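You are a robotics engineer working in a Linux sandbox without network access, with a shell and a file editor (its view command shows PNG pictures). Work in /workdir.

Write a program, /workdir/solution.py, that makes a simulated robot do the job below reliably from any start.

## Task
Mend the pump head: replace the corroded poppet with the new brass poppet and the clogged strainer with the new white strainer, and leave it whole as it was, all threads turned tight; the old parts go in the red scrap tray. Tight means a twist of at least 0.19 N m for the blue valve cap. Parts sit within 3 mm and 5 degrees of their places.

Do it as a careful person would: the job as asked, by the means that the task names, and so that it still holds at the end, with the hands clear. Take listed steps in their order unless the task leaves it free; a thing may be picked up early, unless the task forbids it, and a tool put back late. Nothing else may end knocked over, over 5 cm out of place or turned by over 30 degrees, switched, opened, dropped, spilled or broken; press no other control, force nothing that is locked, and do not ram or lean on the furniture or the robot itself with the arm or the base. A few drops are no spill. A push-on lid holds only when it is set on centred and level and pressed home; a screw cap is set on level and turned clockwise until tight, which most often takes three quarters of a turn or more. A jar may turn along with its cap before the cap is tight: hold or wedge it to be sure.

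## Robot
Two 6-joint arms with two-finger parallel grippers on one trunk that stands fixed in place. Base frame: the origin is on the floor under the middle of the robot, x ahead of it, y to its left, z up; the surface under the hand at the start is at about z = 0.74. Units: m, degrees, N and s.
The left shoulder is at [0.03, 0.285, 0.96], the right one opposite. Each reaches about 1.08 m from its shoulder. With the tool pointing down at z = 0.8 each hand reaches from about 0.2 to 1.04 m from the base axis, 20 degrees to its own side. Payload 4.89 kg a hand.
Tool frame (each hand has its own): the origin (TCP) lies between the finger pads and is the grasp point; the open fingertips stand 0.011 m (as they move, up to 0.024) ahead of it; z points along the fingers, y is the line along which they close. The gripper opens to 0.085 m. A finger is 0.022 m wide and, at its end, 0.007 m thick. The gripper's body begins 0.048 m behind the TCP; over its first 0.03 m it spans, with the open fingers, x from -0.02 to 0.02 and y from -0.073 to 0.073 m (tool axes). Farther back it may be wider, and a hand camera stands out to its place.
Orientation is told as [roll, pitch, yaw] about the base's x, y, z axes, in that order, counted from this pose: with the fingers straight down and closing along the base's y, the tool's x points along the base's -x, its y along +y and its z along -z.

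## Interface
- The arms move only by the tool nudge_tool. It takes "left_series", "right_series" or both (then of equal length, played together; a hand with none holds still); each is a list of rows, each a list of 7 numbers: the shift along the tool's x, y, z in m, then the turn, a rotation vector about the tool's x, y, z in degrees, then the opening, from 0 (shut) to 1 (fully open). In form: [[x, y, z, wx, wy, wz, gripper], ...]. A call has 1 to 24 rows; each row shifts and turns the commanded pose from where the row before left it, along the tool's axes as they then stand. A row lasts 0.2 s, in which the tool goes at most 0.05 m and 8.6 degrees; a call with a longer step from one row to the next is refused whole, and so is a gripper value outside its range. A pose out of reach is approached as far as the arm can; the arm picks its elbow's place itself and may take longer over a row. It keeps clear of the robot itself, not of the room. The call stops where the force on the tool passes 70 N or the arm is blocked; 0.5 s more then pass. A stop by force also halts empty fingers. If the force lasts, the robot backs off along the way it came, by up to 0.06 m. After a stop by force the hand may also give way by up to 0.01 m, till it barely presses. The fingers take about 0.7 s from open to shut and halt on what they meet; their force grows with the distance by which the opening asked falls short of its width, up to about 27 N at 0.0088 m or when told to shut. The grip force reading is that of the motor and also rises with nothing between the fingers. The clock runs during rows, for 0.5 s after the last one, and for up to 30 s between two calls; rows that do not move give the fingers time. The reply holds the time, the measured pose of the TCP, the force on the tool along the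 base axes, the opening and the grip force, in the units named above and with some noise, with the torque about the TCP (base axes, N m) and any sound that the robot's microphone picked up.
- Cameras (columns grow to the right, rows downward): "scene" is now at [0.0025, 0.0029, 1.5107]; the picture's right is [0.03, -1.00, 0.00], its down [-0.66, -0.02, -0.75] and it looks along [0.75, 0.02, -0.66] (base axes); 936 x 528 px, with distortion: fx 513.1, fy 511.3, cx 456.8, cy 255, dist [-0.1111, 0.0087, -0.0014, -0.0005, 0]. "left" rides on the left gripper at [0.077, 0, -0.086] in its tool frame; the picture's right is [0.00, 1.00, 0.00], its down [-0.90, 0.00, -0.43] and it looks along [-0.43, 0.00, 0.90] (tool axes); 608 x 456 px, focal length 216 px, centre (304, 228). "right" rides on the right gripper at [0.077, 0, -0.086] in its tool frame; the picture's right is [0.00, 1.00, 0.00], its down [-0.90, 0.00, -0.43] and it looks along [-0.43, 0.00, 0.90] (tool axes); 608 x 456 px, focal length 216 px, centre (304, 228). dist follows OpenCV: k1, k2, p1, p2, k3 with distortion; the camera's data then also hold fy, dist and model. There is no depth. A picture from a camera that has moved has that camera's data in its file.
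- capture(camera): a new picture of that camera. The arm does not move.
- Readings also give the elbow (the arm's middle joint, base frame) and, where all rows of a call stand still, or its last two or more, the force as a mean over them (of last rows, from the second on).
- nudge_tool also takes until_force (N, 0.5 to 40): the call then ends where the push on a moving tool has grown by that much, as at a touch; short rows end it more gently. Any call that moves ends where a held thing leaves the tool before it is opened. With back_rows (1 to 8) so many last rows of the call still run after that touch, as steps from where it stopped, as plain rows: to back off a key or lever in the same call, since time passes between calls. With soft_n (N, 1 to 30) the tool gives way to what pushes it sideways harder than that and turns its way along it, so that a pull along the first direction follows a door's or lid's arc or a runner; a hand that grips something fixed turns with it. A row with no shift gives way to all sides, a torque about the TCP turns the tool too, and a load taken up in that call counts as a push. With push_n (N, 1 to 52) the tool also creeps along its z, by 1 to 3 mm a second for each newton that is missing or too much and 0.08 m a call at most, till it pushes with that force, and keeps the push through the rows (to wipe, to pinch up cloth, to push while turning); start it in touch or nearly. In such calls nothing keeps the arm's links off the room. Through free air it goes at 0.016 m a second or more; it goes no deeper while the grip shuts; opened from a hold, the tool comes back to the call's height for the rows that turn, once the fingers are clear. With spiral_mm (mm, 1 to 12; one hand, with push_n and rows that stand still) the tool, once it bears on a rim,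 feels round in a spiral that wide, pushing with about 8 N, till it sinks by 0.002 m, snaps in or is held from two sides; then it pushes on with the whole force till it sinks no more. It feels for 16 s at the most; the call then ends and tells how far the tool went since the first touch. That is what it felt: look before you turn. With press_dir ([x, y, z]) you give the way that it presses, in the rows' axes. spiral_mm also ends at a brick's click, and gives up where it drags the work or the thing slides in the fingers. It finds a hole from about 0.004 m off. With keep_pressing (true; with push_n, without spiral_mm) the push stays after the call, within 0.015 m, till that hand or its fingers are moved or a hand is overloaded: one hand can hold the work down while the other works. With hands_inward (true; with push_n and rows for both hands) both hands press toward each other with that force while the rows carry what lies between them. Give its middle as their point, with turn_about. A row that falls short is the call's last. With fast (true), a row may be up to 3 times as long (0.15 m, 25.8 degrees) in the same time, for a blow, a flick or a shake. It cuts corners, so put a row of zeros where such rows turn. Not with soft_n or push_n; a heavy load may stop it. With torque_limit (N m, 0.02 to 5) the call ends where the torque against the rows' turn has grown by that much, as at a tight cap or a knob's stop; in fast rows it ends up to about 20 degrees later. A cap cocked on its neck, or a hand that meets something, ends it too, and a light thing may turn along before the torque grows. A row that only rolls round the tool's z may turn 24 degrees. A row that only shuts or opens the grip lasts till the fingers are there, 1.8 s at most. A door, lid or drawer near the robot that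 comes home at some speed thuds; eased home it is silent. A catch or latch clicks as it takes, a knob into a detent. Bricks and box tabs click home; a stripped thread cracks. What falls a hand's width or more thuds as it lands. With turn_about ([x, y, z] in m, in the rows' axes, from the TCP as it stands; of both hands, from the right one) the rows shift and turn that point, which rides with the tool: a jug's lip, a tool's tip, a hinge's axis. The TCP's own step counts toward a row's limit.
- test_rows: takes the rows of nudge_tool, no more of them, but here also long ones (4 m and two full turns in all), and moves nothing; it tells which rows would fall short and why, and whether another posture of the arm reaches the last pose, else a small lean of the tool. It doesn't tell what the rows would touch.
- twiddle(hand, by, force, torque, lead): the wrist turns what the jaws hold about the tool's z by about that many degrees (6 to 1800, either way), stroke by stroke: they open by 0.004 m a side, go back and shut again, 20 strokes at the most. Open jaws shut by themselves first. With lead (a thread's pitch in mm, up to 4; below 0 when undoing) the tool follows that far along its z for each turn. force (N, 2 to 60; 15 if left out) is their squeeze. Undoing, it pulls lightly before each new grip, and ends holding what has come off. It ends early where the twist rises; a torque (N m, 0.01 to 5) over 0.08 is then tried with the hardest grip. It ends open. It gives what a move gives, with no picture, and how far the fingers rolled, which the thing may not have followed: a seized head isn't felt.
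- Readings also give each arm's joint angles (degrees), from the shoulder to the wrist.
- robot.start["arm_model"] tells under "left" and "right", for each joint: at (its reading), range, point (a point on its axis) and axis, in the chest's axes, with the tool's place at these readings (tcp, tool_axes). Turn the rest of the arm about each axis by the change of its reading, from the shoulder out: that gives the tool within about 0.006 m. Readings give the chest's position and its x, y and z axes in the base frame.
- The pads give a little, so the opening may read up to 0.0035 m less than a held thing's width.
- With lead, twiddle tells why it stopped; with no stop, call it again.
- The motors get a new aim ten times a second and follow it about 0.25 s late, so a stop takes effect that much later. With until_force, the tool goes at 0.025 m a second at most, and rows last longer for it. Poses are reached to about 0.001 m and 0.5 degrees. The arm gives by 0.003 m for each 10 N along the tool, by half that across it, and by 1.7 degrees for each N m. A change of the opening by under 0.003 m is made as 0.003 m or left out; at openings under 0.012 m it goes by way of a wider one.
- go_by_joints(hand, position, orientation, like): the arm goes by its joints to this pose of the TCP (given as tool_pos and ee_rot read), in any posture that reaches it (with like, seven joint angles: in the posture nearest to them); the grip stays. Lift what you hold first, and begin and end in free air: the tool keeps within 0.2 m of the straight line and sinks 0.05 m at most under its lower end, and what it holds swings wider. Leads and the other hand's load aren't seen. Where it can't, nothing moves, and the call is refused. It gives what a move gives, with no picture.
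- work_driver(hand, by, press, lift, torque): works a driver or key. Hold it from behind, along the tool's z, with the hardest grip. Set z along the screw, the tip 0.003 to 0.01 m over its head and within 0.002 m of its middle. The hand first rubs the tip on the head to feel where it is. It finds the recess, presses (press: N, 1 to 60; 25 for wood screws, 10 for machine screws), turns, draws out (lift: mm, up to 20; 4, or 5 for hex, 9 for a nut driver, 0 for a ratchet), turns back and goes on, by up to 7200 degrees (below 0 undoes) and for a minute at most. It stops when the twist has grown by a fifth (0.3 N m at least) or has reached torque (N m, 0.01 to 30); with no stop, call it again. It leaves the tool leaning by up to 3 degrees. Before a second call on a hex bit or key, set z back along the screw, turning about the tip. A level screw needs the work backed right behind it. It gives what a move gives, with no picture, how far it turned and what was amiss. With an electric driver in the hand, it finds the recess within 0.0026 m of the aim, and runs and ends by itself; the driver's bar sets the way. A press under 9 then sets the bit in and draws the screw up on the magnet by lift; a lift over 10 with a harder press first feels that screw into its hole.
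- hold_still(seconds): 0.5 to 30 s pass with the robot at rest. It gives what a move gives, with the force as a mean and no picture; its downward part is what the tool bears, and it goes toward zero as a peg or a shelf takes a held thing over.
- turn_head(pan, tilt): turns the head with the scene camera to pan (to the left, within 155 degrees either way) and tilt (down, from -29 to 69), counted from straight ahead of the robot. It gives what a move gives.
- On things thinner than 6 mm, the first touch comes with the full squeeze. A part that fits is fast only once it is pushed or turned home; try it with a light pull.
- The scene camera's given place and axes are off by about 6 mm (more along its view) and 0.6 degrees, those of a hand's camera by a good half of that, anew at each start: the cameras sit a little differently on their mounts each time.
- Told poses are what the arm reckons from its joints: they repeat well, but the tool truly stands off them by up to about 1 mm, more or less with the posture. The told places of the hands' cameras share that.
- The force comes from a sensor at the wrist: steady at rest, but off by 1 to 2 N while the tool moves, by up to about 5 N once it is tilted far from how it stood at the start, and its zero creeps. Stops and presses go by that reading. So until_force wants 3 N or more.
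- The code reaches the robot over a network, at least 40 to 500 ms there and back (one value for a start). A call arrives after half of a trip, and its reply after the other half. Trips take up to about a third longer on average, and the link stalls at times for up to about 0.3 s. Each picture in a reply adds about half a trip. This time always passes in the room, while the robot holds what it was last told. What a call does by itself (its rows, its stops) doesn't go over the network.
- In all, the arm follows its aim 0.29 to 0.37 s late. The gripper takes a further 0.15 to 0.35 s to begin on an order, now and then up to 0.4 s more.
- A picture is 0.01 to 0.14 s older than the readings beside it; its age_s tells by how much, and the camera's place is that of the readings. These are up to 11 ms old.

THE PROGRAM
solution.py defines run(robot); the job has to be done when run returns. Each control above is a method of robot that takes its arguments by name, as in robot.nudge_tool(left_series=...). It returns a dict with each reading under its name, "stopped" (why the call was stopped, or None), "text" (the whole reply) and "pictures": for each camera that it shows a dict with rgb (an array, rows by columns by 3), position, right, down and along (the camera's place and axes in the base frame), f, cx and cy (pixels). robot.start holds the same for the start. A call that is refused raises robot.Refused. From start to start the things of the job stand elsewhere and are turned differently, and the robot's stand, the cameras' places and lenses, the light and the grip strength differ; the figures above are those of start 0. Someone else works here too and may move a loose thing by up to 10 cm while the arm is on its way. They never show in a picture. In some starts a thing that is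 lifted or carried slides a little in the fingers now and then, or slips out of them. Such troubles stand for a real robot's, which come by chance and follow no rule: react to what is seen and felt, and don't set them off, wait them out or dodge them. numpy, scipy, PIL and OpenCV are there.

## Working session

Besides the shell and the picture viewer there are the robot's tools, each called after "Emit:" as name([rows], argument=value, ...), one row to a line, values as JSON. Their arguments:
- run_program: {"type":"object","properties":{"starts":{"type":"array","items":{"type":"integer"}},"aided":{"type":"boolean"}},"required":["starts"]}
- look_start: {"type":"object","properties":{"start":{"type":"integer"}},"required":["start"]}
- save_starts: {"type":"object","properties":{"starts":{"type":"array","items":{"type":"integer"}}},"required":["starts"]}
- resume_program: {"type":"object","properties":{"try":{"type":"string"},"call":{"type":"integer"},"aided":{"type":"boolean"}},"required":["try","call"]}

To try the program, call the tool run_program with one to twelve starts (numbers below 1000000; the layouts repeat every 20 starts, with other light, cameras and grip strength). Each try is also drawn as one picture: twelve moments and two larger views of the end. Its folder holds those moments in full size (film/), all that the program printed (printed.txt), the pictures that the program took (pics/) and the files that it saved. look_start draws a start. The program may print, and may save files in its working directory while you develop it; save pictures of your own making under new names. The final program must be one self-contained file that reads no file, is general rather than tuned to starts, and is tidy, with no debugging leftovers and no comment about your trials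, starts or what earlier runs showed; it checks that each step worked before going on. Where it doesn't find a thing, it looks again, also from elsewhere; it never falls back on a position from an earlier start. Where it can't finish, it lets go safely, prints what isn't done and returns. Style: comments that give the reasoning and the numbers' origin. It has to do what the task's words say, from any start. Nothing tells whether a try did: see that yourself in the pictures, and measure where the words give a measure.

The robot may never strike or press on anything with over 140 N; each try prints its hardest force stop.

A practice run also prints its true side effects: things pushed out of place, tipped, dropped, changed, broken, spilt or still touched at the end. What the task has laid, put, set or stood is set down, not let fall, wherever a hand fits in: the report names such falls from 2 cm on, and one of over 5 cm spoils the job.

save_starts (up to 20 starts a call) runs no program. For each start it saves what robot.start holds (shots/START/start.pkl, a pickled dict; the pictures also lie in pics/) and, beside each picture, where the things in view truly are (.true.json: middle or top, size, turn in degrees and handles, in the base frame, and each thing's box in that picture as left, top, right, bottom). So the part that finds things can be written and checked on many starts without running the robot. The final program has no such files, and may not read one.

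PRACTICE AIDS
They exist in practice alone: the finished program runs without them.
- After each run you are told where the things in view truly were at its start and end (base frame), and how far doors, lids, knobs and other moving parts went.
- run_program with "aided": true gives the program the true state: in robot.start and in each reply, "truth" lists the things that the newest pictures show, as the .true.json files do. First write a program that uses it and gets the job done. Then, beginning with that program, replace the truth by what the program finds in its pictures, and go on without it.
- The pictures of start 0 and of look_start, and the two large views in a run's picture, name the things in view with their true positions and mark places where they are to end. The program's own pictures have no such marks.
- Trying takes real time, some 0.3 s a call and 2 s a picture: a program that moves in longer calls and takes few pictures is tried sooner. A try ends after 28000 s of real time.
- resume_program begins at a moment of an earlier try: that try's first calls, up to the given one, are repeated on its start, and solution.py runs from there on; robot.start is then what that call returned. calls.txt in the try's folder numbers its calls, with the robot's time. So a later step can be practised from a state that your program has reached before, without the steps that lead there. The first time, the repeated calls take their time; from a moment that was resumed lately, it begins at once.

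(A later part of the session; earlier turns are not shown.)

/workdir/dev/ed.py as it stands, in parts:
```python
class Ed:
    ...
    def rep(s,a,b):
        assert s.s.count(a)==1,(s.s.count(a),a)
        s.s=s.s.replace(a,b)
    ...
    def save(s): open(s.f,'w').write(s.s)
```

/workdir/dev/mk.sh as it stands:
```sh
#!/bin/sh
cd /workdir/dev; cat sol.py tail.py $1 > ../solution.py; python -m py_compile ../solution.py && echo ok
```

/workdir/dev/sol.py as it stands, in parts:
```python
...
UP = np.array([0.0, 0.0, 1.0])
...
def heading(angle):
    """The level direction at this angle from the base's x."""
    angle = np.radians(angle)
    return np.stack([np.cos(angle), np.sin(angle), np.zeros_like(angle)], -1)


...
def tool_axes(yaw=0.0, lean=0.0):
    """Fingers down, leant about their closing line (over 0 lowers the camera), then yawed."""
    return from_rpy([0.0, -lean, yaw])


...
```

```bash
cd /workdir; sed -n 900,1360p dev/sol.py
```

```text
        error = self.feel_pump(WELL)
        if error is not None:
            self.well[2] += error
        return error is not None

    def feel_top(self, arm, top, rot):
        """By how much the shut fingers find a top above this point; None if it isn't there."""
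        touch = top + UP * tip_reach(0)
        self.travel(arm, touch + UP * 0.016, rot, 0)
        above = np.array([*touch[:2], arm.pos[2]])
        arm.grip(0)
        arm.settle(above)
        height = arm.feel_down(touch[2] - 0.008)
        arm.rise(above[2] - arm.pos[2])
        return None if height is None else height - touch[2]

    def feel_pump(self, height):
        """The same for the pump's topmost part, expected at this height over the well."""
        return self.feel_top(self.main, self.well + UP * height, tool_axes())

    # ------------------------------------------------------------ taking

    @staticmethod
    def grip_point(part, rot):
        """Where the TCP goes to take a part off the bench."""
        if not part.lying:
            return part.pose[:3] + UP * part.hold
        # Across the middle of its last cylinder, or by its ends; the fingertips just off the bench.
        foot, axis = part.ends(part.pose)
        span = part.span(rot)
        middle = foot + axis * (span / 2 if span == part.height else np.mean(part.cylinders[-1][1:]))
        return middle + rot[:, 2] * max(part.pose[2] + lowest_tcp(span, rot) - middle[2], 0.005) / rot[2, 2]

    @staticmethod
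    def righting(axis):
        """How to turn up a held part with this axis (tool frame): (lean, quarter turns still lacking).

        Near the bench the camera limits the lean to 26 one way and the gripper's body to 78 the
        other, so one grip turns a part by a quarter at most.  The lean is None if it can't help.
        """
        for lacking in (0, 1):
            lean = wrap(np.degrees(np.arctan2(-axis[0], -axis[2])) + 90 * lacking)
            if -78 < lean < 27 and abs(axis[1]) < 0.2:
                return lean, lacking
        return None, 2

    def best_grasp(self, part, wanted):
        """The (arm, rot, shift) to take a part off the bench with.

        Where there is room that is the wanted arm, square on and with no lean.  Close to something
        else the part may be taken 6 mm off the middle of the pads, 20 degrees askew of them, or
        from just above the pump's plate.  Grasps within some 25 degrees of a failed one are avoided.
        """
        blocks, axis = self.blocks(part), part.ends(part.pose)[1]
        if part.lying:
            angles = grid(part.pose[3] + np.arange(0, 360, 90), [0, 20, -20], [26, 12, 0, -12, -26, -45])
        else:
            angles = grid(np.arange(-165, 166, 15), [0], [0, 8, 14, 20, 26, -12, -24, -45])
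        options, shifts = [], [(0, 0), (0.006, 0), (-0.006, 0), (0, 0.012)]
        for arm, (yaw, skew, lean), (aside, up) in itertools.product(self.arms, angles, shifts):
            rot, shift = tool_axes(yaw + skew, lean), aside * heading(yaw + skew) + up * UP
            pos, span = self.grip_point(part, rot) + shift, part.span(rot)
            on_head = not part.plain and shift @ axis < -0.003      # the pads would catch a poppet's head
            if on_head or not arm.reaches(pos, rot):
                continue
            stages = [(pos, span), (pos, clear_of(span)), (pos + HOVER * way_out(rot), clear_of(span))]
            gap = room(np.vstack([arm.balls(at, rot, width) for at, width in stages]), blocks)
            # A cost of 100 is one more set-down on the way.
            ends_at, lacking = self.righting(axis @ tool_axes(yaw, lean))
            cost = 100 * (lacking + (arm is not wanted or ends_at is None or abs(ends_at) > 1 or lacking > 0))
            cost += 0.1 * abs(wrap(yaw)) + abs(lean) + 10 * abs(skew) + 2000 * abs(aside) + 30000 * up
            cost += sum(max(0, 60 - 100 * np.linalg.norm(rot - tried)) for tried in part.tried)
            if gap > 0.002:
                options.append((cost + 1500 * max(0, 0.02 - gap), arm, rot, shift))
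        if not options:
            raise Stuck(f'no hand can get at the {part.name}')
        return min(options, key=lambda option: option[0])[1:]

    def take_from_bench(self, part, wanted):
        """The arm that now holds the part; None if the part was not as it was thought to be."""
        arm, rot, shift = self.best_grasp(part, wanted)
        part.tried.append(rot)
        back = HOVER * way_out(rot)
        self.travel(arm, self.grip_point(part, rot) + shift + back, rot, clear_of(part.span(rot)))
        noted = part.pose
        if not self.spot(part, arm.look(), noted):
            part.place = None
            return None
        if apart(part.pose, noted) > 0.012 or part.ends(part.pose)[1] @ part.ends(noted)[1] < 0.97:
            return None     # too far from the place, or over 14 degrees from the way, that was planned for
        if part.doubtful and not part.lying and rot[2, 2] < -0.999:
            self.feel_ends(part, arm, rot)
            return None
        pos = self.grip_point(part, rot) + shift
        arm.go([(pos + 0.75 * back, rot)])
        arm.settle(pos + 0.75 * back)
        taken = (arm.go([(pos, rot)], 0.008, until_force=6)
                 and self.close_on(part, arm, part.span(rot), *part.ends(part.pose)))
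        if not taken:
            part.place, part.fell = None, True      # it may have been misjudged, or knocked over
        arm.rise(pos[2] + HOVER - arm.pos[2])
        return arm if taken else None

    def feel_ends(self, part, arm, rot):
        """Find out which end of a hollow part is up: the shut fingers sink into the open one."""
        upside_down = self.feel_top(arm, part.pose[:3] + UP * part.height, rot) is None
        if upside_down != (part.pose[4] > 90):
            part.pose = part.swapped(part.pose)
        part.doubtful = False

    @staticmethod
    def close_on(part, arm, span, foot, axis):
        """Grip the part at full force, which takes 9 mm less than its span.  False if it's missed."""
        arm.grip(span - 0.009 if span > 0.02 else 0)
        own_axis, excess = axis @ arm.rot, arm.read('opening') - span
        if not -0.003 < excess < (0.012 if 0.2 < abs(own_axis[1]) < 0.98 else 0.003):
            arm.grip(clear_of(span))
            return False
        # The pads have centred it, and squared it with them unless it has wedged askew.
        middle = (foot + axis * part.height / 2 - arm.measured()[0]) @ arm.rot * [1, 0, 1]
        squared = unit(own_axis * ([0, 1, 0] if span == part.height else [1, 0, 1]))
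        arm.load_axis = squared if excess < 0.003 else own_axis
        arm.load, arm.load_foot, arm.load_span = part, middle - arm.load_axis * part.height / 2, span
        part.place, part.tried = 'hand', []
        return True

    def over_pump(self, pos, gap, rot=tool_axes()):
        """Bring the open fingers straight down to this place on the pump."""
        arm = self.main
        above = np.array([*pos[:2], self.stack_top() + 0.038])
        self.travel(arm, above, rot, gap)
        arm.settle(above)
        return arm.rise(pos[2] - above[2], 0.008, until_force=6)

    def neck_grasp(self, part):
        """The (pos, rot) to take a part off the neck with: across its outer end, just off the rim.

        With its top toward the camera it can be stood up from this grip.  A lean gains reach.
        """
        foot, axis = part.ends(part.pose)
        for turn, lean in ((180, 0), (0, 0), (0, 12)):
            pos, rot = foot + axis * 0.75 * part.height, tool_axes(part.pose[3] + turn, lean)
            pos[2] = max(pos[2], self.well[2] + NECK + lowest_tcp(part.width, rot))
            if self.main.reaches(pos, rot):
                break
        return pos, rot

    def take_from_pump(self, part):
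        """The arm that now holds the part; None if the part is not there, or not yet free."""
        arm, foot, axis = self.main, self.well + UP * part.seat, UP
        pos, rot = foot + UP * part.hold, tool_axes()
        if part.place == 'neck':
            (foot, axis), (pos, rot) = part.ends(part.pose), self.neck_grasp(part)
        part.tried.append(rot)
        if not (self.over_pump(pos, clear_of(part.width), rot)
                and self.close_on(part, arm, part.width, foot, axis)):
            arm.rise(0.04)
            part.lose(self.well)
            part.fell = True
            return None
        if self.lift_out():
            return arm
        if part is self.cap:    # caught by the very start of the thread, it has to be run in a little
            arm.roll_to(-60, PITCH, 12, torque_limit=RUNNING)
        self.release(arm)
        part.place = 'pump'
        if part is not self.cap:
            raise Stuck(f'the {part.name} does not come out of the pump')
        self.unscrew(1)
        return None

    def lift_out(self):
        """Draw the held part clear of the pump with a light pull.  False if it is fast."""
        arm = self.main
        foot = arm.pos + arm.rot @ arm.load_foot
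        return arm.rise(self.stack_top() + SLIDE - foot[2], 0.005, until_force=2 * TOUCH)

    # ------------------------------------------------------------ putting down

    def best_landing(self, arm, points, angles, cost):
        """The (pos, rot) that puts the load on one of the points most cheaply; None if none can.

        cost takes the point and the room round the load, and may give None to rule it out.
        """
        blocks, options = self.blocks(), []
        for yaw, lean in angles:
            rot = tool_axes(yaw, lean)
            hanging = arm.load_points(np.zeros(3), rot)[:, :3]
            under = np.array([*hanging[:, :2].mean(0), hanging[:, 2].min()])
            for point in points:
                pos = point - under
                if not arm.reaches(pos, rot) or arm.spare(pos - 0.03 * rot[:, 2], rot) < 0.005:
                    continue
                price = cost(point, room(arm.load_points(pos, rot), blocks))
                gap = -1 if price is None else room(arm.balls(pos, rot, clear_of(arm.load_span)), blocks)
                if gap > 0.004:
                    options.append((price + 0.0005 * abs(yaw) + 5 * max(0, 0.015 - gap), pos, rot))
        return min(options, key=lambda option: option[0])[1:] if options else None

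    def bench_landing(self, arm, next_arm, toward):
        """A free place near the pump, where next_arm can take the load upright from above."""
        lean = self.righting(arm.load_axis)[0]
        if lean is None:    # it stays as it is, but with its top toward the robot, for the next grip
            lean = yaw_lean(arm.rot)[1]
            top = tool_axes(0, lean) @ arm.load_axis - [0.01, 0, 0]
            angles = [(wrap(yaw - np.degrees(np.arctan2(top[1], top[0]))), lean) for yaw in (160, 180, 200)]
        else:
            angles = [(yaw, lean) for yaw in ((0,) if lean > -30 else (-60, -30, 30, 60))]

        def cost(point, free):
            if free < 0.04 or next_arm.spare(point + UP * 0.12, tool_axes()) < 0.01:
                return None
            return apart(point, toward) - 2 * min(free, 0.07) + 0.5 * max(0, self.well[0] - 0.1 - point[0])

        # No nearer than 0.08 m to the bench's front edge.
        x, y = self.well[:2]
        points = grid(x + np.arange(-0.17, 0.05, 0.02), y + np.arange(-0.4, 0.41, 0.02), [BENCH])
        landing = self.best_landing(arm, points, angles, cost)
        if landing is None:
            raise Stuck(f'there is no room to put the {arm.load.name} down')
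        return landing

    def tray_landing(self, arm):
        """A place on the tray's floor, toward one of its ends so as to leave room at the other."""
        floor = grid(np.linspace(-0.03, 0.03, 5), np.linspace(-0.06, 0.06, 9), [TRAY_FLOOR])
        points, ends = (Fixture.placed(own, self.tray.pose[None])[0]
                        for own in (floor, grid([0], [-0.035, 0.035], [0])))
        angles = [(self.tray.pose[3] + turn, yaw_lean(arm.rot)[1]) for turn in (0, -90, 90)]
        return self.best_landing(arm, points, angles, lambda point, free:
                                 None if free < 0.008 else 3 * apart(ends, point).min() - min(free, 0.02))

    def set_down(self, arm, choose):
        """Put the load down where choose says, and look how it stands.  False if there is no place."""
        part = arm.load
        for _ in range(5):
            landing = choose()
            if landing is None:
                return False
            pos, rot = landing
            self.travel(arm, pos + UP * HOVER, rot)
            if self.anything_moved(arm):
                continue
            if arm.go([(pos + UP * SLIDE, rot)], 0.01, until_force=TOUCH):
                break
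            self.unseen.append((*pos[:2], 0, 0, 0, 0.05, BENCH + 0.05))
            arm.rise(0.03)
        else:
            raise Stuck(f'something is in the way wherever the {part.name} is to go')
        self.unseen = []
        if arm.feel_down(pos[2] - SLIDE) is None:
            raise Stuck(f'nothing bears the {part.name} where the bench should be')
        middle = arm.load_foot + arm.load_axis * part.height / 2
        part.lose(arm.pos + arm.rot @ middle, arm.rot @ arm.load_axis)
        self.release(arm)
        if yaw_lean(arm.rot)[1] > -30:      # leant farther, the camera looks past it
            self.spot(part, arm.look(), part.pose)
        return True

    def anything_moved(self, arm):
        """Look again at the things near the hand that its camera can see."""
        view, moved = arm.look(), False
        for thing in [self.tray] + [part for part in self.parts if part.place == 'bench']:
            noted = thing.pose
            if apart(noted, arm.pos) < 0.2 and view.shows(noted[None, :3] + UP * 0.04, self.blocks(thing))[0]:
                moved |= self.spot(thing, view, noted) and apart(thing.pose, noted) > 0.01
        return moved

    @staticmethod
    def release(arm):
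        """Open, and draw the fingers back along themselves until they are above any part."""
        arm.load = None
        arm.grip(clear_of(arm.load_span))
        back = -0.03 * arm.rot[:, 2] if abs(yaw_lean(arm.rot)[1]) > 30 else 0
        arm.go([(arm.pos + back, arm.rot), (arm.pos + back + UP * 0.05, arm.rot)], 0.02)

    def insert(self, aside):
        """Lower the held part into its seat.  False, with the part lifted out, if it won't go home.

        It is not let go before it is home: on the rim of the seat, 6 mm higher, it would topple.
        A cap that has slid in the fingers is home early; that shows, as the thread holds it.
        """
        arm, rot = self.main, tool_axes()
        part = arm.load
        home = self.well + UP * part.seat - rot @ arm.load_foot
        above = home + [aside, 0, self.stack_top() + SLIDE + 0.002 - self.well[2] - part.seat]
        self.travel(arm, above, rot)
        arm.settle(above)
        height = arm.feel_down(home[2] - 0.008)
        if height is not None and 0.0015 < height - home[2] < 0.012:
            arm.send(np.zeros((3, 6)), spiral_mm=4, push_n=8)
            height = arm.pos[2]
        if (height is None or height - home[2] > 0.003) and self.lift_out():
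            return False
        self.release(arm)
        part.place = 'pump'
        return True

    # ------------------------------------------------------------ steps

    def carry(self, part, goal):
        """Bring a part to the 'bench', the 'tray' or the 'pump', by way of the bench if need be.

        Setting it down and taking it anew serves to pass it to the other arm, to stand it up, and
        to get it square in the fingers again after it has slid.
        """
        misses = itertools.cycle((0, 0.002, -0.002))    # the camera is least sure of its x
        for _ in range(24):
            if part.place is None:
                self.search(part)
            if part.place == goal and (goal != 'pump' or self.seated(part)):
                return
            toward = self.tray.pose if goal == 'tray' else self.well
            last = self.main
            if goal == 'tray':
                last = max(self.arms, key=lambda arm: arm.spare(toward[:3], tool_axes()))
            try:
                on_pump = part.place in ('pump', 'neck')
                arm = self.take_from_pump(part) if on_pump else self.take_from_bench(part, last)
                if arm is None:
                    continue
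                upright = arm.load_axis[2] < -0.999
                if goal == 'pump' and arm is last and upright and self.insert(next(misses)):
                    continue
                if goal == 'tray' and self.set_down(arm, lambda: self.tray_landing(arm)):
                    continue
                self.set_down(arm, lambda: self.bench_landing(arm, last, toward))
            except Slipped as slip:
                print(f'Looking again, as {slip}.')
                self.note_slip(part, slip.arm)
        raise Stuck(f'the {part.name} could not be brought to the {goal}')

    def note_slip(self, part, arm):
        part.lose(arm.pos)
        part.fell, part.doubtful = True, part.hollow
        self.robot.hold_still(seconds=3)        # till it has stopped rolling
        arm.rise(0.03)

    def seated(self, part):
        """Feel whether the part's top is where it belongs."""
        error = self.feel_pump(part.seat + part.height)
        return error is not None and abs(error) < LEVEL

    def stroke(self, start, end, **options):
        """Grip the cap at one yaw, turn it to another and open again.  False if it was stopped."""
        arm = self.main
        arm.roll_to(start)
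        arm.settle(self.well + UP * (WELL - 0.01))
        arm.grip(0)
        if abs(arm.read('opening') - self.cap.width) > 0.004:
            raise Stuck('the cap is not between the fingers')
        whole = arm.roll_to(end, PITCH, 12, **options)
        arm.grip(clear_of(self.cap.width))
        return whole

    def unscrew(self, first=4):
        """Turn the cap back until it stands loose on the neck, three pitches above tight."""
        for strokes in (first, 2, 2):       # four strokes are a little over three turns
            if not self.over_pump(self.well + UP * (WELL - 0.01), clear_of(self.cap.width)):
                break
            for _ in range(strokes):
                self.stroke(*STROKE, torque_limit=1.5)
            self.main.rise(0.04)
            if self.seated(self.cap):
                return
        raise Stuck('the cap does not unscrew')

    def screw(self):
        """Run the loose cap down and tighten it.  False if it doesn't end tight and as low as it was."""
        arm = self.main
        if not self.over_pump(self.well + UP * (WELL - 0.01), clear_of(self.cap.width)):
            return False
        # Six strokes are the three turns, and up to one more before the thread catches.
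        tight = False
        if not all(self.stroke(*STROKE[::-1], torque_limit=RUNNING) for _ in range(6)):
            # The twist then grows by some 0.02 N m a degree: go on in small steps, from a new grip.
            arm.roll_to(30)
            arm.settle(self.well + UP * (WELL - 0.01))
            zero = arm.read('torque')[2]
            arm.grip(0)
            twists = []
            for yaw in np.arange(28.5, -45, -1.5):
                arm.roll_to(yaw)
                twists.append(arm.read('torque')[2] - zero)
                tight = min(twists[-2:]) > TIGHT - 0.04 and twists[-1] > TIGHT
                if tight or twists[-1] > 2 * TIGHT:
                    break
            arm.grip(clear_of(self.cap.width))
        arm.rise(0.04)
        error = self.feel_pump(WELL)
        return tight and error is not None and abs(error) < LEVEL

    def close_pump(self):
        for _ in range(3):
            self.carry(self.cap, 'pump')
            if self.screw():
                return
            self.unscrew()
            self.carry(self.cap, 'bench')
        raise Stuck('the cap does not screw down tight')

    def survey(self):
        self.find_cameras()
        self.find_pump()
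        # Nothing is taken apart before all that is needed has been seen from close by.
        for thing in (self.tray, self.new_poppet, self.new_strainer):
            self.search(thing)

    def open_pump(self):
        self.unscrew()
        self.carry(self.cap, 'bench')

    def check_scrap(self):
        self.search(self.tray)
        for part in (self.old_strainer, self.old_poppet):
            self.search(part)
            self.carry(part, 'tray')

    def steps(self):
        return [('find the pump and the parts', self.survey),
                ('take off the cap', self.open_pump),
                ('scrap the clogged strainer', lambda: self.carry(self.old_strainer, 'tray')),
                ('take out the spring', lambda: self.carry(self.spring, 'bench')),
                ('scrap the corroded poppet', lambda: self.carry(self.old_poppet, 'tray')),
                ('fit the brass poppet', lambda: self.carry(self.new_poppet, 'pump')),
                ('refit the spring', lambda: self.carry(self.spring, 'pump')),
                ('fit the white strainer', lambda: self.carry(self.new_strainer, 'pump')),
                ('screw the cap tight', self.close_pump),
                ('see that the old parts are in the tray', self.check_scrap)]

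    def withdraw(self):
        """Leave the hands empty and clear.  What one still holds goes on the bench, or else is
        lowered until something bears it."""
        for arm in self.arms:
            if arm.load:
                with contextlib.suppress(Stuck, Slipped):
                    self.set_down(arm, lambda: self.bench_landing(arm, arm, arm.pos))
            if arm.load:
                arm.feel_down(BENCH + 0.02)
                self.release(arm)
            elif arm.pos[2] < 0.95:
                arm.grip(max(arm.gap, arm.read('opening') + 0.01))
                arm.rise(0.04)
        for arm in self.arms:
            self.park(arm)


def run(robot):
    job = Job(robot)
    steps = job.steps()
    try:
        while steps:
            steps[0][1]()
            print(f'Done: {steps.pop(0)[0]}.')
    except (Stuck, robot.Refused) as trouble:
        print(f'Stopped: {trouble}.  Not done: {"; ".join(name for name, _ in steps)}.')
    try:
        job.withdraw()
    except (Stuck, Slipped, robot.Refused) as trouble:
        print(f'The hands could not be drawn back: {trouble}.')
```

```bash
cd /workdir; cp dev/sol_v4.py solution.py; cat dev/tail.py; cat dev/inj2.py; cat dev/lg.sh; cat dev/ed.py; ls runs
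```

```text
# ================= development logging (not part of the program) =================
import pickle as _pk, sys as _sys, time as _time, traceback as _tb
np.set_printoptions(precision=4, suppress=True, linewidth=250)
_LOG = []; _TXT = None; _ST = dict(n=0, truth={}, job=None)
def _say(*a):
    print(*a, file=_TXT, flush=True)
def _where():
    f = _sys._getframe(2); names = []
    while f:
        n = f.f_code.co_name
        if not n.startswith(('_', '<')) and n not in ('send', 'play', 'run', 'call', 'main'): names.append(n)
        f = f.f_back
    return '<'.join(names[:5])
class _Proxy:
    def __init__(s, robot): s._r = robot; s.start = robot.start; s.Refused = robot.Refused
    def __getattr__(s, name):
        fn = getattr(s._r, name)
        def call(**kw):
            w = _where()
            r = fn(**kw); _ST['n'] += 1
            for t in r.get('truth') or []:
                if 'centre' in t: _ST['truth'][t['name']] = t
            if name == 'capture':
                wt = _ST.get('watch')
                for t in (r.get('truth') or []) if wt else []:
                    if t['name'] == _NAMES.get(wt[0], wt[0]) and 'centre' in t:
                        _say('FELL', wt[0], 'from', np.round(wt[1], 3), 'to', np.round(np.array(t['centre']) - _ST['job'].well * [1, 1, 0] - [0, 0, BENCH], 3), 'tilt', t['tilt']); _ST['watch'] = None
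                cam = kw['camera']; p = dict(r['pictures'][cam]); p['rgb'] = cv2.imencode('.png', p['rgb'][:, :, ::-1])[1].tobytes()
                arm = [a for a in _ST['job'].arms if a.name == cam]
                pose = arm[0].measured() if arm else None
                _LOG.append(dict(kind='shot', n=_ST['n'], cam=cam, tag=w, pic=p, truth=r.get('truth'), pose=pose, opening=arm[0].read('opening') if arm else None, mount=arm[0].camera if arm else None))
                _say(f"{_ST['n']} {r.get('t', 0):.1f} SHOT#{sum(e['kind']=='shot' for e in _LOG)-1} {cam} [{w}]")
            else:
                h = 'left' if 'left_series' in kw else 'right'
                ex = [l[:130] for l in r['text'].split('\n') if not l.startswith(('left_', 'right_', 'chest', 'head', 't:')) and 'joints allow' not in l]
                opt = {k: v for k, v in kw.items() if not k.endswith('series')}
                rows = len(kw.get(h + '_series', []))
                _LOG.append(dict(kind='move', n=_ST['n'], hand=h, kw=kw, tag=w, reply={k: v for k, v in r.items() if k not in ('pictures', 'truth')}))
                _say(f"{_ST['n']} {r['t']:.1f} {h[0] if rows else name} x{rows} {r[h+'_tool_pos']} {r[h+'_ee_rot']} F{r[h+'_contact_force']} Tz {r[h+'_torque'][2]} op {r[h+'_opening']} {opt or ''} [{w}] {ex or ''}")
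            return r
        return call
_NAMES = {'valve cap': 'blue valve cap', 'spring': 'valve spring'}
_find = Thing.find
def _logged_find(self, view, *a, **k):
    t0 = _time.process_time(); out = _find(self, view, *a, **k)
    t = _ST['truth'].get(_NAMES.get(self.name, self.name)); err = ''
    if t and out[1] is not None and isinstance(self, Part):
        foot, axis = self.ends(out[1]); err = f"err {np.round(((foot + axis * self.height / 2)[:2] - t['centre'][:2]) * 1000, 1)} tilt {t['tilt']}"
    _say(f"     find {self.name} {out[0]:.2f} {out[1]} {err} cpu {_time.process_time()-t0:.1f}")
    return out
Thing.find = _logged_find
_init = Job.__init__
def _logged_init(self, robot): _init(self, robot); _ST['job'] = self
Job.__init__ = _logged_init
_run = run
def run(robot):
    global _TXT, print
    _TXT = open('log.txt', 'w'); real = print
    def print(*a, **k):
        if k.get('file'): return real(*a, **k)
        real(*a, file=_TXT, flush=True)
        if not str(a[0]).startswith('Done') and not ('slipped' in str(a[0]) and '_I' in globals()): real(*a)
    try:
        (_experiment if '_experiment' in globals() else _run)(_Proxy(robot))
    except Exception:
        print(_tb.format_exc()[-700:])
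    finally:
        _pk.dump(_LOG, open('log.pkl', 'wb'))
        print('calls', _ST['n'], 'cpu', round(_time.process_time()))

# ---- test harness: the fingers open at random moments of a carry, up to three times in a run
_I = dict(rng=None, left=None, used=0, plan=None)
_send = Arm.send; _close = Job.close_on
def _inj_close(part, arm, *a, **k):
    ok = _close(part, arm, *a, **k)
    if _I['rng'] is None:
        _I['rng'] = np.random.default_rng(int(arm.robot.start['pictures']['scene']['rgb'].sum()) + _SEED)
    _I['left'] = None
    if ok and _I['used'] < 3 and _I['rng'].random() < 0.35:
        _I['left'] = _I['rng'].uniform(0.04, 0.25)
    return ok
def _inj_send(self, rows, **options):
    if self.load and _I['left'] is not None and 'push_n' not in options:
        d = np.cumsum([np.linalg.norm(r[:3]) + 0.002 * np.linalg.norm(r[3:]) for r in rows])
        if d[-1] > _I['left'] and options.get('until_force', 9) > 4:
            k = int(np.argmax(d > _I['left'])); _I['left'] = None; _I['used'] += 1
            wide = min(1, (self.read('opening') + 0.014) / FULL)
            series = [[*map(float, row), self.gap / FULL if i < k - 1 else wide] for i, row in enumerate(rows[:k + 2])]
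            _say('INJECT', self.load.name, 'row', k)
            self.robot.nudge_tool(**{f'{self.name}_series': series})
            self.robot.nudge_tool(**{f'{self.name}_series': [[0, 0, 0, 0, 0, 0, wide]] * 2})
            self.reply = self.robot.nudge_tool(**{f'{self.name}_series': [[0, 0, 0, 0, 0, 0, self.gap / FULL]]})
            self.pos, self.rot = self.measured()
            raise Slipped(self)
        _I['left'] -= d[-1]
    return _send(self, rows, **options)
Job.close_on = staticmethod(_inj_close); Arm.send = _inj_send
_slip = Job.note_slip
def _inj_slip(self, part, arm):
    at = arm.pos - self.well
    _slip(self, part, arm)
    _ST['watch'] = (part.name, at)
Job.note_slip = _inj_slip
_lodged=Job.lodged
def _log_lodged(self,part):
    sc=part.score; got=[]
    def score(v,p,c): got.append(sc(v,p,c)); return got[-1]
    part.score=score
    try: r=_lodged(self,part)
    finally: del part.score
    m=np.mean(got,0); f,a=part.ends(part.pose)
    _say('LODGED',part.name,bool(r),'best %.2f seat %.2f'%(m.max(),m[0]),(f+a*part.height/2-self.well).round(3),part.pose[3:])
    return r
Job.lodged=_log_lodged
_SEED=2
#!/bin/sh
# compact log view: lg.sh run from to
sed -n "${2:-1},${3:-9999}p" /workdir/runs/$1/log.txt | sed -e 's/\["stopped in row \([0-9]*\) ([a-z]* hand): the force on the tool changed.*/TOUCH r\1/' -e "s/{'until_force': \([0-9.]*\)}/uf\1/" -e 's/\[go<cross<travel</[T</' -e 's/\[picture<look</[/' | cut -c1-${W:-200}
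class Ed:
    def __init__(s,f='/workdir/dev/sol.py'): s.f=f; s.s=open(f).read()
    def rep(s,a,b):
        assert s.s.count(a)==1,(s.s.count(a),a)
        s.s=s.s.replace(a,b)
    def all(s,a,b):
        assert s.s.count(a)>=1,a
        s.s=s.s.replace(a,b)
    def between(s,a,b,new):
        assert s.s.count(a)==1,(s.s.count(a),a)
        i=s.s.index(a); j=s.s.index(b,i); s.s=s.s[:i]+new+s.s[j:]
    def save(s): open(s.f,'w').write(s.s)
002_start0
003_start0
004_start0
005_start0
006_start0
007_start0
008_start1
008_start6
008_start9
009_start10
009_start12
009_start2
009_start3
009_start4
009_start5
009_start7
009_start8
010_start10
011_start10
012_start10
013_start0
013_start1
013_start11
013_start4
014_start0
014_start1
014_start11
014_start4
015_start0
015_start11
015_start13
015_start14
015_start15
015_start16
015_start17
015_start18
015_start19
015_start4
016_start20
016_start21
016_start22
016_start23
016_start25
016_start27
016_start28
016_start30
016_start33
016_start35
017_start1
017_start2
017_start3
017_start6
018_start40
018_start41
018_start42
018_start43
018_start44
018_start45
018_start46
018_start47
018_start48
018_start49
018_start50
018_start51
019_start10
019_start3
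019_start7
020_start11
020_start21
020_start25
020_start4
020_start52
020_start53
020_start54
020_start55
020_start56
020_start57
020_start58
020_start59
021_start54
022_start1
022_start2
022_start3
022_start6
023_start4
023_start52
023_start54
023_start60
023_start61
023_start62
023_start63
023_start64
023_start65
023_start66
023_start67
023_start68
024_start1
024_start2
024_start6
024_start7
025_start66
025_start69
025_start70
025_start71
025_start72
025_start73
025_start74
025_start75
025_start76
025_start77
025_start78
025_start79
026_start80
026_start81
026_start82
026_start83
026_start84
026_start85
026_start86
026_start87
026_start88
026_start89
026_start90
026_start91
027_start0
027_start10
027_start11
027_start14
027_start15
027_start16
027_start7
027_start8
028_start10
028_start11
028_start14
028_start15
028_start7
028_start8
029_start0
029_start1
029_start10
029_start11
029_start2
029_start3
029_start4
029_start5
029_start6
029_start7
029_start8
029_start9
030_start3
031_start4
032_start12
032_start13
032_start14
032_start15
032_start16
032_start17
032_start18
032_start19
032_start20
032_start21
032_start22
032_start23
033_start17
```

```bash
cd /workdir/dev; cp sol.py sol_v5b.py; cat > e_tmp.py <<'EOF'
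from ed import Ed
e=Ed()
e.rep('''        Where there is room that is the wanted arm, square on and with no lean.  Close to something
        else the part may be taken 6 mm off the middle of the pads, 20 degrees askew of them, or
        from just above the pump's plate.  Grasps within some 25 degrees of a failed one are avoided.
''','''        Where there is room that is the wanted arm, square on and with no lean.  Close to something
        else the part may be taken 6 mm off the middle of the pads or 20 degrees askew of them.
        Grasps within some 25 degrees of a failed one are avoided.
''')
e.rep('''        options, shifts = [], [(0, 0), (0.006, 0), (-0.006, 0), (0, 0.012)]
        for arm, (yaw, skew, lean), (aside, up) in itertools.product(self.arms, angles, shifts):
            rot, shift = tool_axes(yaw + skew, lean), aside * heading(yaw + skew) + up * UP
''','''        options = []
        for arm, (yaw, skew, lean), aside in itertools.product(self.arms, angles, (0, 0.006, -0.006)):
            rot, shift = tool_axes(yaw + skew, lean), aside * heading(yaw + skew)
''')
e.rep(" + 2000 * abs(aside) + 30000 * up"," + 2000 * abs(aside)")
e.save()
EOF
python e_tmp.py; tail -5 ../runs/032_start15/log.txt | cut -c1-200; tail -3 ../runs/032_start15/calls.txt | cut -c1-200; python res.py 032_start15 "p=job.old_strainer; p.lose(job.well); p.fell=True; job.carry(p,'tray')" > r1.py; ./mk.sh r1.py; cat r1.py
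```

```text
244 628.9 r x23 [0.8412, -0.0001, 0.918] [-0.2, -0.3, 0.3] F[-0.2, 1.1, 1.2] Tz -0.02 op 0.0 {'until_force': 4.0} [go<rise<feel_down<feel_top<feel_pump] ["stopped in row 23 (right hand): the force on 
245 630.9 r x6 [0.841, -0.0007, 0.9777] [-0.1, -0.5, 0.3] F[-0.2, 0.6, 0.0] Tz -0.03 op 0.0  [go<rise<feel_top<feel_pump<seated] 
Stopped: the clogged strainer is nowhere to be seen.  Not done: scrap the clogged strainer; take out the spring; scrap the corroded poppet; fit the brass poppet; refit the spring; fit the white strain
246 636.6 r x24 [0.5004, -0.42, 0.9985] [0.1, -0.1, 0.3] F[0.2, 0.9, 0.0] Tz -0.02 op 0.0  [go<cross<park<withdraw] 
calls 246 cpu 85
244 628.9 s nudge_tool
245 630.9 s nudge_tool
246 636.6 s nudge_tool
ok

def _experiment(robot):
    robot.start=dict(robot.start,arm_model={'left': {'point': [[0.06, 0.42, 0.0]]}, 'right': {'point': [[0.06, -0.42, 0.0]]}})
    job=Job(robot); mount={'left': [0.08303468837966799, -0.000684799999999999, -0.08872772405640304], 'right': [0.07453775375342094, 0.0018397472935603111, -0.085587939368695]}; truth={'brass poppet': [0.827, 0.28, 0.76], 'white strainer': [0.694, 0.208, 0.763], 'blue valve cap': [0.689, 0.001, 0.764], 'red scrap tray': [0.87, -0.27, 0.757], 'leaflet': [1.113, 0.107, 0.873], 'gasket carton': [1.24, 0.53, 0.8], 'spring carton': [1.24, -0.52, 0.785], 'valve spring': [0.84, 0.0, 0.878], 'corroded poppet': [0.84, 0.0, 0.872], 'clogged strainer': [0.842, -0.069, 0.825]}
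    for arm in job.arms: arm.camera=np.array(mount[arm.name]); arm.gap=min(FULL,arm.read('opening'))
    job.main=[a for a in job.arms if a.name=='right'][0]
    job.well=np.array([0.84, -0.0001]+[0.852]); job.leaflet.pose=np.array([1.1301, 0.1055, 0.74, 2.5667, 0.0]); job.tray.pose=np.array([0.8691, -0.2711, 0.74, -0.648, 0.0])
    for part in job.parts:
        c=np.array(truth.get(_NAMES.get(part.name,part.name),[*job.well[:2],1]))
        part.pose=np.array([*c[:2],BENCH,0,0]); part.place='pump' if c[2]>0.85 else 'tray' if job.in_tray(part.pose) else 'bench'
    try:
        p=job.old_strainer; p.lose(job.well); p.fell=True; job.carry(p,'tray')
        print('ALL DONE')
    except Stuck as s: print('STUCK',s)
    job.withdraw()
```

Emit:
resume_program(try="032_start15", call=187, aided=true)

```text
start 15: the program ran to its end; ended at 534 s after 25 calls; force stops 0; side effects: none; picture: runs/034_start15/film.png
truly, at the start (base frame, m): brass poppet middle [0.827, 0.28, 0.76], turned -13.0 degrees; white strainer middle [0.694, 0.208, 0.763], turned -100.0 degrees; blue valve cap middle [0.84, 0.0, 0.881], turned -90.0 degrees; red scrap tray top [0.87, -0.27, 0.744], turned -90.0 degrees
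truly, at the end (base frame, m): brass poppet middle [0.827, 0.28, 0.76], turned -13.0 degrees; valve spring middle [0.84, 0.0, 0.878], turned -90.0 degrees; white strainer middle [0.694, 0.208, 0.763], turned -100.0 degrees; blue valve cap middle [0.689, 0.001, 0.764], turned -142.0 degrees; corroded poppet middle [0.84, 0.0, 0.872], turned -90.0 degrees; clogged strainer middle [0.87, -0.301, 0.767], turned -15.0 degrees; red scrap tray top [0.87, -0.27, 0.744], turned -90.0 degrees
ALL DONE
calls 25 cpu 10
```

```bash
cd /workdir/dev; ./lg.sh 034_start15; python res.py 032_start22 "p=job.cap; p.lose(job.well); p.fell=True; p.doubtful=True; [setattr(q,'place','pump') for q in job.parts[1:4]]; job.carry(p,'bench')" > r1.py; ./mk.sh r1.py; cat r1.py | cut -c1-600; grep -n "^8[0-9] " ../runs/032_start22/log.txt | cut -c1-200
```

```text
1 468.6 r x22 [0.5013, -0.4212, 0.9997] [-0.4, -0.2, 0.2] F[0.4, 1.2, 0.3] Tz -0.01 op 0.0307  [go<cross<park<travel<view_over] 
2 474.2 l x23 [0.8307, 0.0043, 0.9665] [-0.1, 0.1, -120.0] F[-0.4, -0.1, 0.6] Tz -0.02 op 0.0853  [T<view_over<sight_on_pump] 
3 0.0 SHOT#0 left [view_over<sight_on_pump<search]
4 481.1 l x24 [0.8305, 0.0046, 0.9649] [0.0, 0.0, 44.7] F[0.0, -0.3, 0.0] Tz -0.02 op 0.0853  [T<view_over<sight_on_pump] 
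5 484.2 l x12 [0.8307, 0.0048, 0.964] [0.1, 0.0, 119.9] F[-0.1, -0.2, 0.6] Tz -0.01 op 0.0853  [T<view_over<sight_on_pump] 
6 0.0 SHOT#1 left [view_over<sight_on_pump<search]
7 489.4 l x19 [0.8309, 0.0049, 0.9633] [-0.1, 0.1, -0.1] F[0.1, 0.1, 0.5] Tz -0.01 op 0.0853  [T<view_over<sight_on_pump] 
8 0.0 SHOT#2 left [view_over<sight_on_pump<search]
9 498.4 l x24 [0.4988, 0.4203, 0.9985] [-0.1, 0.1, 0.0] F[0.2, -0.7, 0.4] Tz -0.02 op 0.0853  [go<cross<park<travel<take_from_bench] 
10 503.7 r x22 [0.8399, -0.0686, 0.9018] [0.1, 0.0, -74.8] F[0.2, 0.5, 0.0] Tz -0.01 op 0.0639  [T<take_from_bench<carry] 
11 0.0 SHOT#3 right [take_from_bench<carry]
     find clogged strainer 0.70 [ 0.8412 -0.0695  0.802   0.      0.    ] err [-0.8 -0.5] tilt 0 cpu 0.1
     find clogged strainer 0.55 [ 0.8419 -0.0639  0.802  87.352  90.    ] err [-0.1  5.1] tilt 0 cpu 0.5
12 505.8 r x2 [0.8411, -0.0694, 0.8867] [0.1, 0.0, -74.8] F[0.0, 0.7, 0.2] Tz 0.0 op 0.0639  [go<take_from_bench<carry] 
13 508.5 r x7 [0.8415, -0.0695, 0.8417] [0.1, 0.0, -74.8] F[-0.5, 0.8, 0.2] Tz -0.01 op 0.0639 uf6 [go<take_from_bench<carry] 
14 510.1 r x1 [0.8415, -0.0695, 0.8418] [0.1, 0.0, -74.8] F[0.0, 0.9, 0.6] Tz -0.02 op 0.0397  [grip<close_on<take_from_bench<carry] 
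15 512.1 r x6 [0.8412, -0.0695, 0.9019] [0.1, 0.0, -74.8] F[0.1, 1.0, 0.0] Tz -0.02 op 0.0397  [go<rise<take_from_bench<carry] 
16 515.9 r x13 [0.8704, -0.3013, 0.8443] [-0.2, -0.2, -0.6] F[0.2, 1.1, -0.2] Tz 0.01 op 0.0397  [T<set_down<carry] 
17 0.0 SHOT#4 right [anything_moved<set_down<carry]
     find scrap tray 0.55 [ 0.8678 -0.2713  0.74   -0.8755  0.    ]  cpu 0.6
18 519.1 r x5 [0.8698, -0.3013, 0.8122] [-0.2, -0.2, -0.6] F[0.0, 0.9, 0.1] Tz 0.0 op 0.0397 uf4.0 [go<set_down<carry] 
19 522.2 r x20 [0.8703, -0.3013, 0.7839] [-0.2, -0.2, -0.6] F[0.3, 1.2, 0.6] Tz 0.0 op 0.0397 uf4.0 [go<rise<feel_down<set_down<carry] TOUCH r12
20 523.6 r x1 [0.8702, -0.3013, 0.7839] [-0.2, -0.2, -0.6] F[0.0, 1.2, 0.2] Tz 0.01 op 0.0645  [grip<release<set_down<carry] 
21 525.4 r x5 [0.8702, -0.3013, 0.8341] [-0.2, -0.2, -0.6] F[0.3, 1.0, -0.2] Tz -0.05 op 0.0645  [go<release<set_down<carry] 
22 0.0 SHOT#5 right [set_down<carry]
     find clogged strainer 0.91 [ 0.8693 -0.3016  0.744   0.      0.    ] err [-0.7 -0.6] tilt 0 cpu 0.2
     find clogged strainer 0.91 [  0.8696  -0.3016   0.744  -24.3002 180.    ] err [-0.4 -0.6] tilt 0 cpu 0.8
ALL DONE
23 528.1 r x1 [0.8701, -0.3013, 0.8339] [-0.2, -0.2, -0.6] F[0.2, 1.2, -0.4] Tz -0.05 op 0.0744  [grip<withdraw] 
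24 529.6 r x4 [0.8703, -0.3013, 0.8739] [-0.2, -0.2, -0.6] F[-0.1, 1.1, -0.1] Tz -0.04 op 0.0744  [go<rise<withdraw] 
25 534.3 r x19 [0.5002, -0.4214, 0.9999] [-0.1, 0.0, -0.1] F[-0.1, 0.8, 0.1] Tz -0.02 op 0.0744  [go<cross<park<withdraw] 
calls 25 cpu 10
ok

def _experiment(robot):
    robot.start=dict(robot.start,arm_model={'left': {'point': [[0.06, 0.42, 0.0]]}, 'right': {'point': [[0.06, -0.42, 0.0]]}})
    job=Job(robot); mount={'left': [0.07899744984557888, 0.002024533390716639, -0.09143008905985947], 'right': [0.07391307434787221, 0.003912448000000002, -0.08227723819029856]}; truth={'brass poppet': [0.732, 0.16, 0.76], 'white strainer': [0.781, 0.103, 0.763], 'blue valve cap': [0.881, 0.214, 0.826], 'red scrap tray': [0.92, -0.12, 0.757], 'leaflet': [1.174, 0.276, 0.873], 'clogged strainer': [0.89, 0.15, 0.875], 'gasket carton': [1.29, 0.68, 0.8], 'spring carton': [1.29, -0.37, 0.785]}
    for arm in job.arms: arm.camera=np.array(mount[arm.name]); arm.gap=min(FULL,arm.read('opening'))
    job.main=[a for a in job.arms if a.name=='left'][0]
    job.well=np.array([0.8904, 0.1494]+[0.852]); job.leaflet.pose=np.array([1.2001, 0.2776, 0.74, 5.8467, 0.0]); job.tray.pose=np.array([0.9203, -0.122, 0.74, -0.1555, 0.0])
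    for part in job.parts:
        c=np.array(truth.get(_NAMES.get(part.name,part.name),[*job.well[:2],1]))
        part.pose=np.array([*c[:2],BENCH,0,0]); part.place='pump' if c[2]>0.85 else 'tray' if job.in_tray(part.pose) else 'bench'
    try:
        p=job.cap; p.lose(job.well); p.fell=True; p.doubtful=True; [setattr(q,'place','pump') for q in job.parts[1:4]]; job.carry(p,'bench')
        print('ALL DONE')
    except Stuck as s: print('STUCK',s)
    job.withdraw()

94:80 199.2 l x7 [0.8849, 0.2495, 0.8994] [-0.3, 0.1, -0.1] F[0.1, 0.3, 0.8] Tz 0.0 op 0.0711  [go<cross<travel<set_down<carry] ['heard: thud']
95:81 200.5 l x2 [0.8847, 0.2495, 0.8993] [-0.2, 0.1, -0.1] F[-0.3, 0.1, 0.1] Tz -0.01 op 0.0711  [go<cross<travel<set_down<carry] 
96:82 202.2 l x1 [0.8847, 0.2495, 0.8993] [-0.2, 0.1, -0.1] F[-0.4, 0.1, 0.1] Tz -0.01 op 0.0483  [go<cross<travel<set_down<carry] 
98:83 205.9 hold_still x0 [0.4999, -0.4199, 1.0007] [-0.1, 0.1, 0.2] F[0.0, 0.2, -0.2] Tz 0.02 op 0.0853 {'seconds': 3} [note_slip<carry<open_pump] 
99:84 207.7 l x4 [0.8847, 0.2495, 0.9291] [-0.2, 0.1, -0.1] F[0.7, -0.3, 0.0] Tz -0.03 op 0.0483  [go<rise<note_slip<carry<open_pump] 
100:85 210.3 l x8 [0.8853, 0.2496, 0.9403] [0.2, 0.0, 30.1] F[0.1, -0.5, 0.5] Tz 0.0 op 0.0853  [go<cross<travel<view_over<search] 
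102:86 0.0 SHOT#14 left [picture<look<view_over<search<carry]
105:87 214.7 l x8 [0.8853, 0.2495, 0.9404] [0.3, 0.0, 69.8] F[-0.5, -0.3, 0.8] Tz 0.0 op 0.0853  [go<cross<travel<view_over<views] 
106:88 0.0 SHOT#15 left [picture<look<view_over<views<search]
109:89 222.9 l x23 [0.8853, 0.2493, 0.9401] [0.1, 0.0, -70.1] F[0.0, -0.2, 0.6] Tz 0.02 op 0.0853  [go<cross<travel<view_over<views] 
```

```bash
cd /workdir/dev; python res.py 032_start22 "p=job.cap; p.lose(job.well); p.fell=True; p.doubtful=True; [setattr(q,'place','pump') for q in job.parts[1:4]]; job.carry(p,'bench'); [(s[1](),print('Done',s[0])) for s in job.steps()[2:]]" > r1.py; ./mk.sh r1.py
```

```text
ok
```

Emit:
resume_program(try="032_start22", call=84, aided=true)

```text
start 22: the program ran to its end; ended at 1001 s after 285 calls; force stops 0; side effects: none; picture: runs/035_start22/film.png
truly, at the start (base frame, m): brass poppet middle [0.732, 0.16, 0.76], turned 56.0 degrees; white strainer middle [0.781, 0.103, 0.763], turned 72.0 degrees; blue valve cap middle [0.89, 0.15, 0.881], turned -90.0 degrees; red scrap tray top [0.92, -0.12, 0.744], turned -90.0 degrees
truly, at the end (base frame, m): white strainer middle [0.89, 0.15, 0.875], turned 77.0 degrees; blue valve cap middle [0.89, 0.15, 0.881], turned 84.0 degrees; corroded poppet middle [0.92, -0.092, 0.753], turned 101.0 degrees; clogged strainer middle [0.921, -0.152, 0.767], turned -111.0 degrees; red scrap tray top [0.92, -0.12, 0.744], turned -90.0 degrees
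Looking again, as the clogged strainer slipped out of the fingers.
Looking again, as the corroded poppet slipped out of the fingers.
ALL DONE
calls 285 cpu 102
```

```bash
cd /workdir/dev; grep -n "slipped\|Done\|thud" ../runs/035_start22/log.txt | cut -c1-220; python res.py 032_start18 "p=job.old_strainer; p.lose(job.well); p.fell=True; job.carry(p,'tray')" > r1.py; cat r1.py | cut -c1-700; grep -n "^9[5-9] \|^10[0-2] \|INJECT\|FELL" ../runs/032_start18/log.txt | cut -c1-200
```

```text
30:Looking again, as the clogged strainer slipped out of the fingers.
65:Done scrap the clogged strainer
83:Done take out the spring
88:Looking again, as the corroded poppet slipped out of the fingers.
215:Done scrap the corroded poppet
239:Done fit the brass poppet
255:Done refit the spring
272:Done fit the white strainer
348:Done screw the cap tight
361:Done see that the old parts are in the tray

def _experiment(robot):
    robot.start=dict(robot.start,arm_model={'left': {'point': [[0.06, 0.42, 0.0]]}, 'right': {'point': [[0.06, -0.42, 0.0]]}})
    job=Job(robot); mount={'left': [0.07678797228135471, -0.0022820799999999993, -0.08728511917211053], 'right': [0.07740845995385862, -0.0006636517325843001, -0.08848804471864366]}; truth={'brass poppet': [0.839, 0.178, 0.76], 'white strainer': [0.917, 0.095, 0.763], 'blue valve cap': [0.691, -0.051, 0.764], 'red scrap tray': [0.87, -0.32, 0.757], 'leaflet': [1.172, -0.041, 0.873], 'valve spring': [0.84, -0.05, 0.878], 'corroded poppet': [0.84, -0.05, 0.872], 'clogged strainer': [0.849, -0.038, 0.892]}
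    for arm in job.arms: arm.camera=np.array(mount[arm.name]); arm.gap=min(FULL,arm.read('opening'))
    job.main=[a for a in job.arms if a.name=='right'][0]
    job.well=np.array([0.8395, -0.0507]+[0.852]); job.leaflet.pose=np.array([1.2089, -0.0425, 0.74, 10.5133, 0.0]); job.tray.pose=np.array([0.8689, -0.3197, 0.74, 0.2333, 0.0])
    for part in job.parts:
        c=np.array(truth.get(_NAMES.get(part.name,part.name),[*job.well[:2],1]))
        part.pose=np.array([*c[:2],BENCH,0,0]); part.place='pump' if c[2]>0.85 else 'tray' if job.in_tray(part.pose) else 'bench'
    try:
        p=job.old_strainer; p.lose(job.well); p.fell=True; job.carry(p,'tray')
        print('ALL DONE')
    except Stuck as s: print('STUCK',s)
    job.withdraw()

110:INJECT clogged strainer row 1
111:95 214.8 r x3 [0.8441, -0.0954, 0.9654] [-0.3, 0.0, 0.0] F[0.0, 0.5, -0.1] Tz -0.01 op 0.0536  [go<cross<travel<set_down<carry] 
112:96 216.0 r x2 [0.8441, -0.0954, 0.9654] [-0.4, 0.0, 0.0] F[0.0, -0.1, -0.3] Tz -0.01 op 0.0536  [go<cross<travel<set_down<carry] 
113:97 217.4 r x1 [0.8441, -0.0954, 0.9655] [-0.4, 0.0, 0.0] F[0.1, 0.1, 0.0] Tz 0.0 op 0.0307  [go<cross<travel<set_down<carry] 
115:98 221.0 hold_still x0 [0.8441, -0.0954, 0.9655] [-0.4, 0.0, 0.0] F[0.1, -0.2, -0.3] Tz -0.01 op 0.0307 {'seconds': 3} [note_slip<carry] 
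116:99 222.6 r x4 [0.844, -0.0952, 0.9958] [-0.4, 0.0, 0.0] F[-0.2, 0.1, -0.3] Tz -0.02 op 0.0307  [go<rise<note_slip<carry] 
117:100 224.7 r x6 [0.8441, -0.0952, 0.9787] [0.3, 0.0, 30.3] F[0.1, 0.0, 0.0] Tz 0.0 op 0.0853  [go<cross<travel<view_over<search] 
118:FELL clogged strainer from [ 0.005 -0.045  0.114] to [0.01  0.012 0.152] tilt 50
119:101 0.0 SHOT#16 right [picture<look<view_over<search<carry]
122:102 228.3 r x7 [0.8441, -0.0952, 0.9648] [0.1, -0.2, 70.2] F[0.0, -0.6, -0.1] Tz 0.0 op 0.0853  [go<cross<travel<view_over<views] 
```

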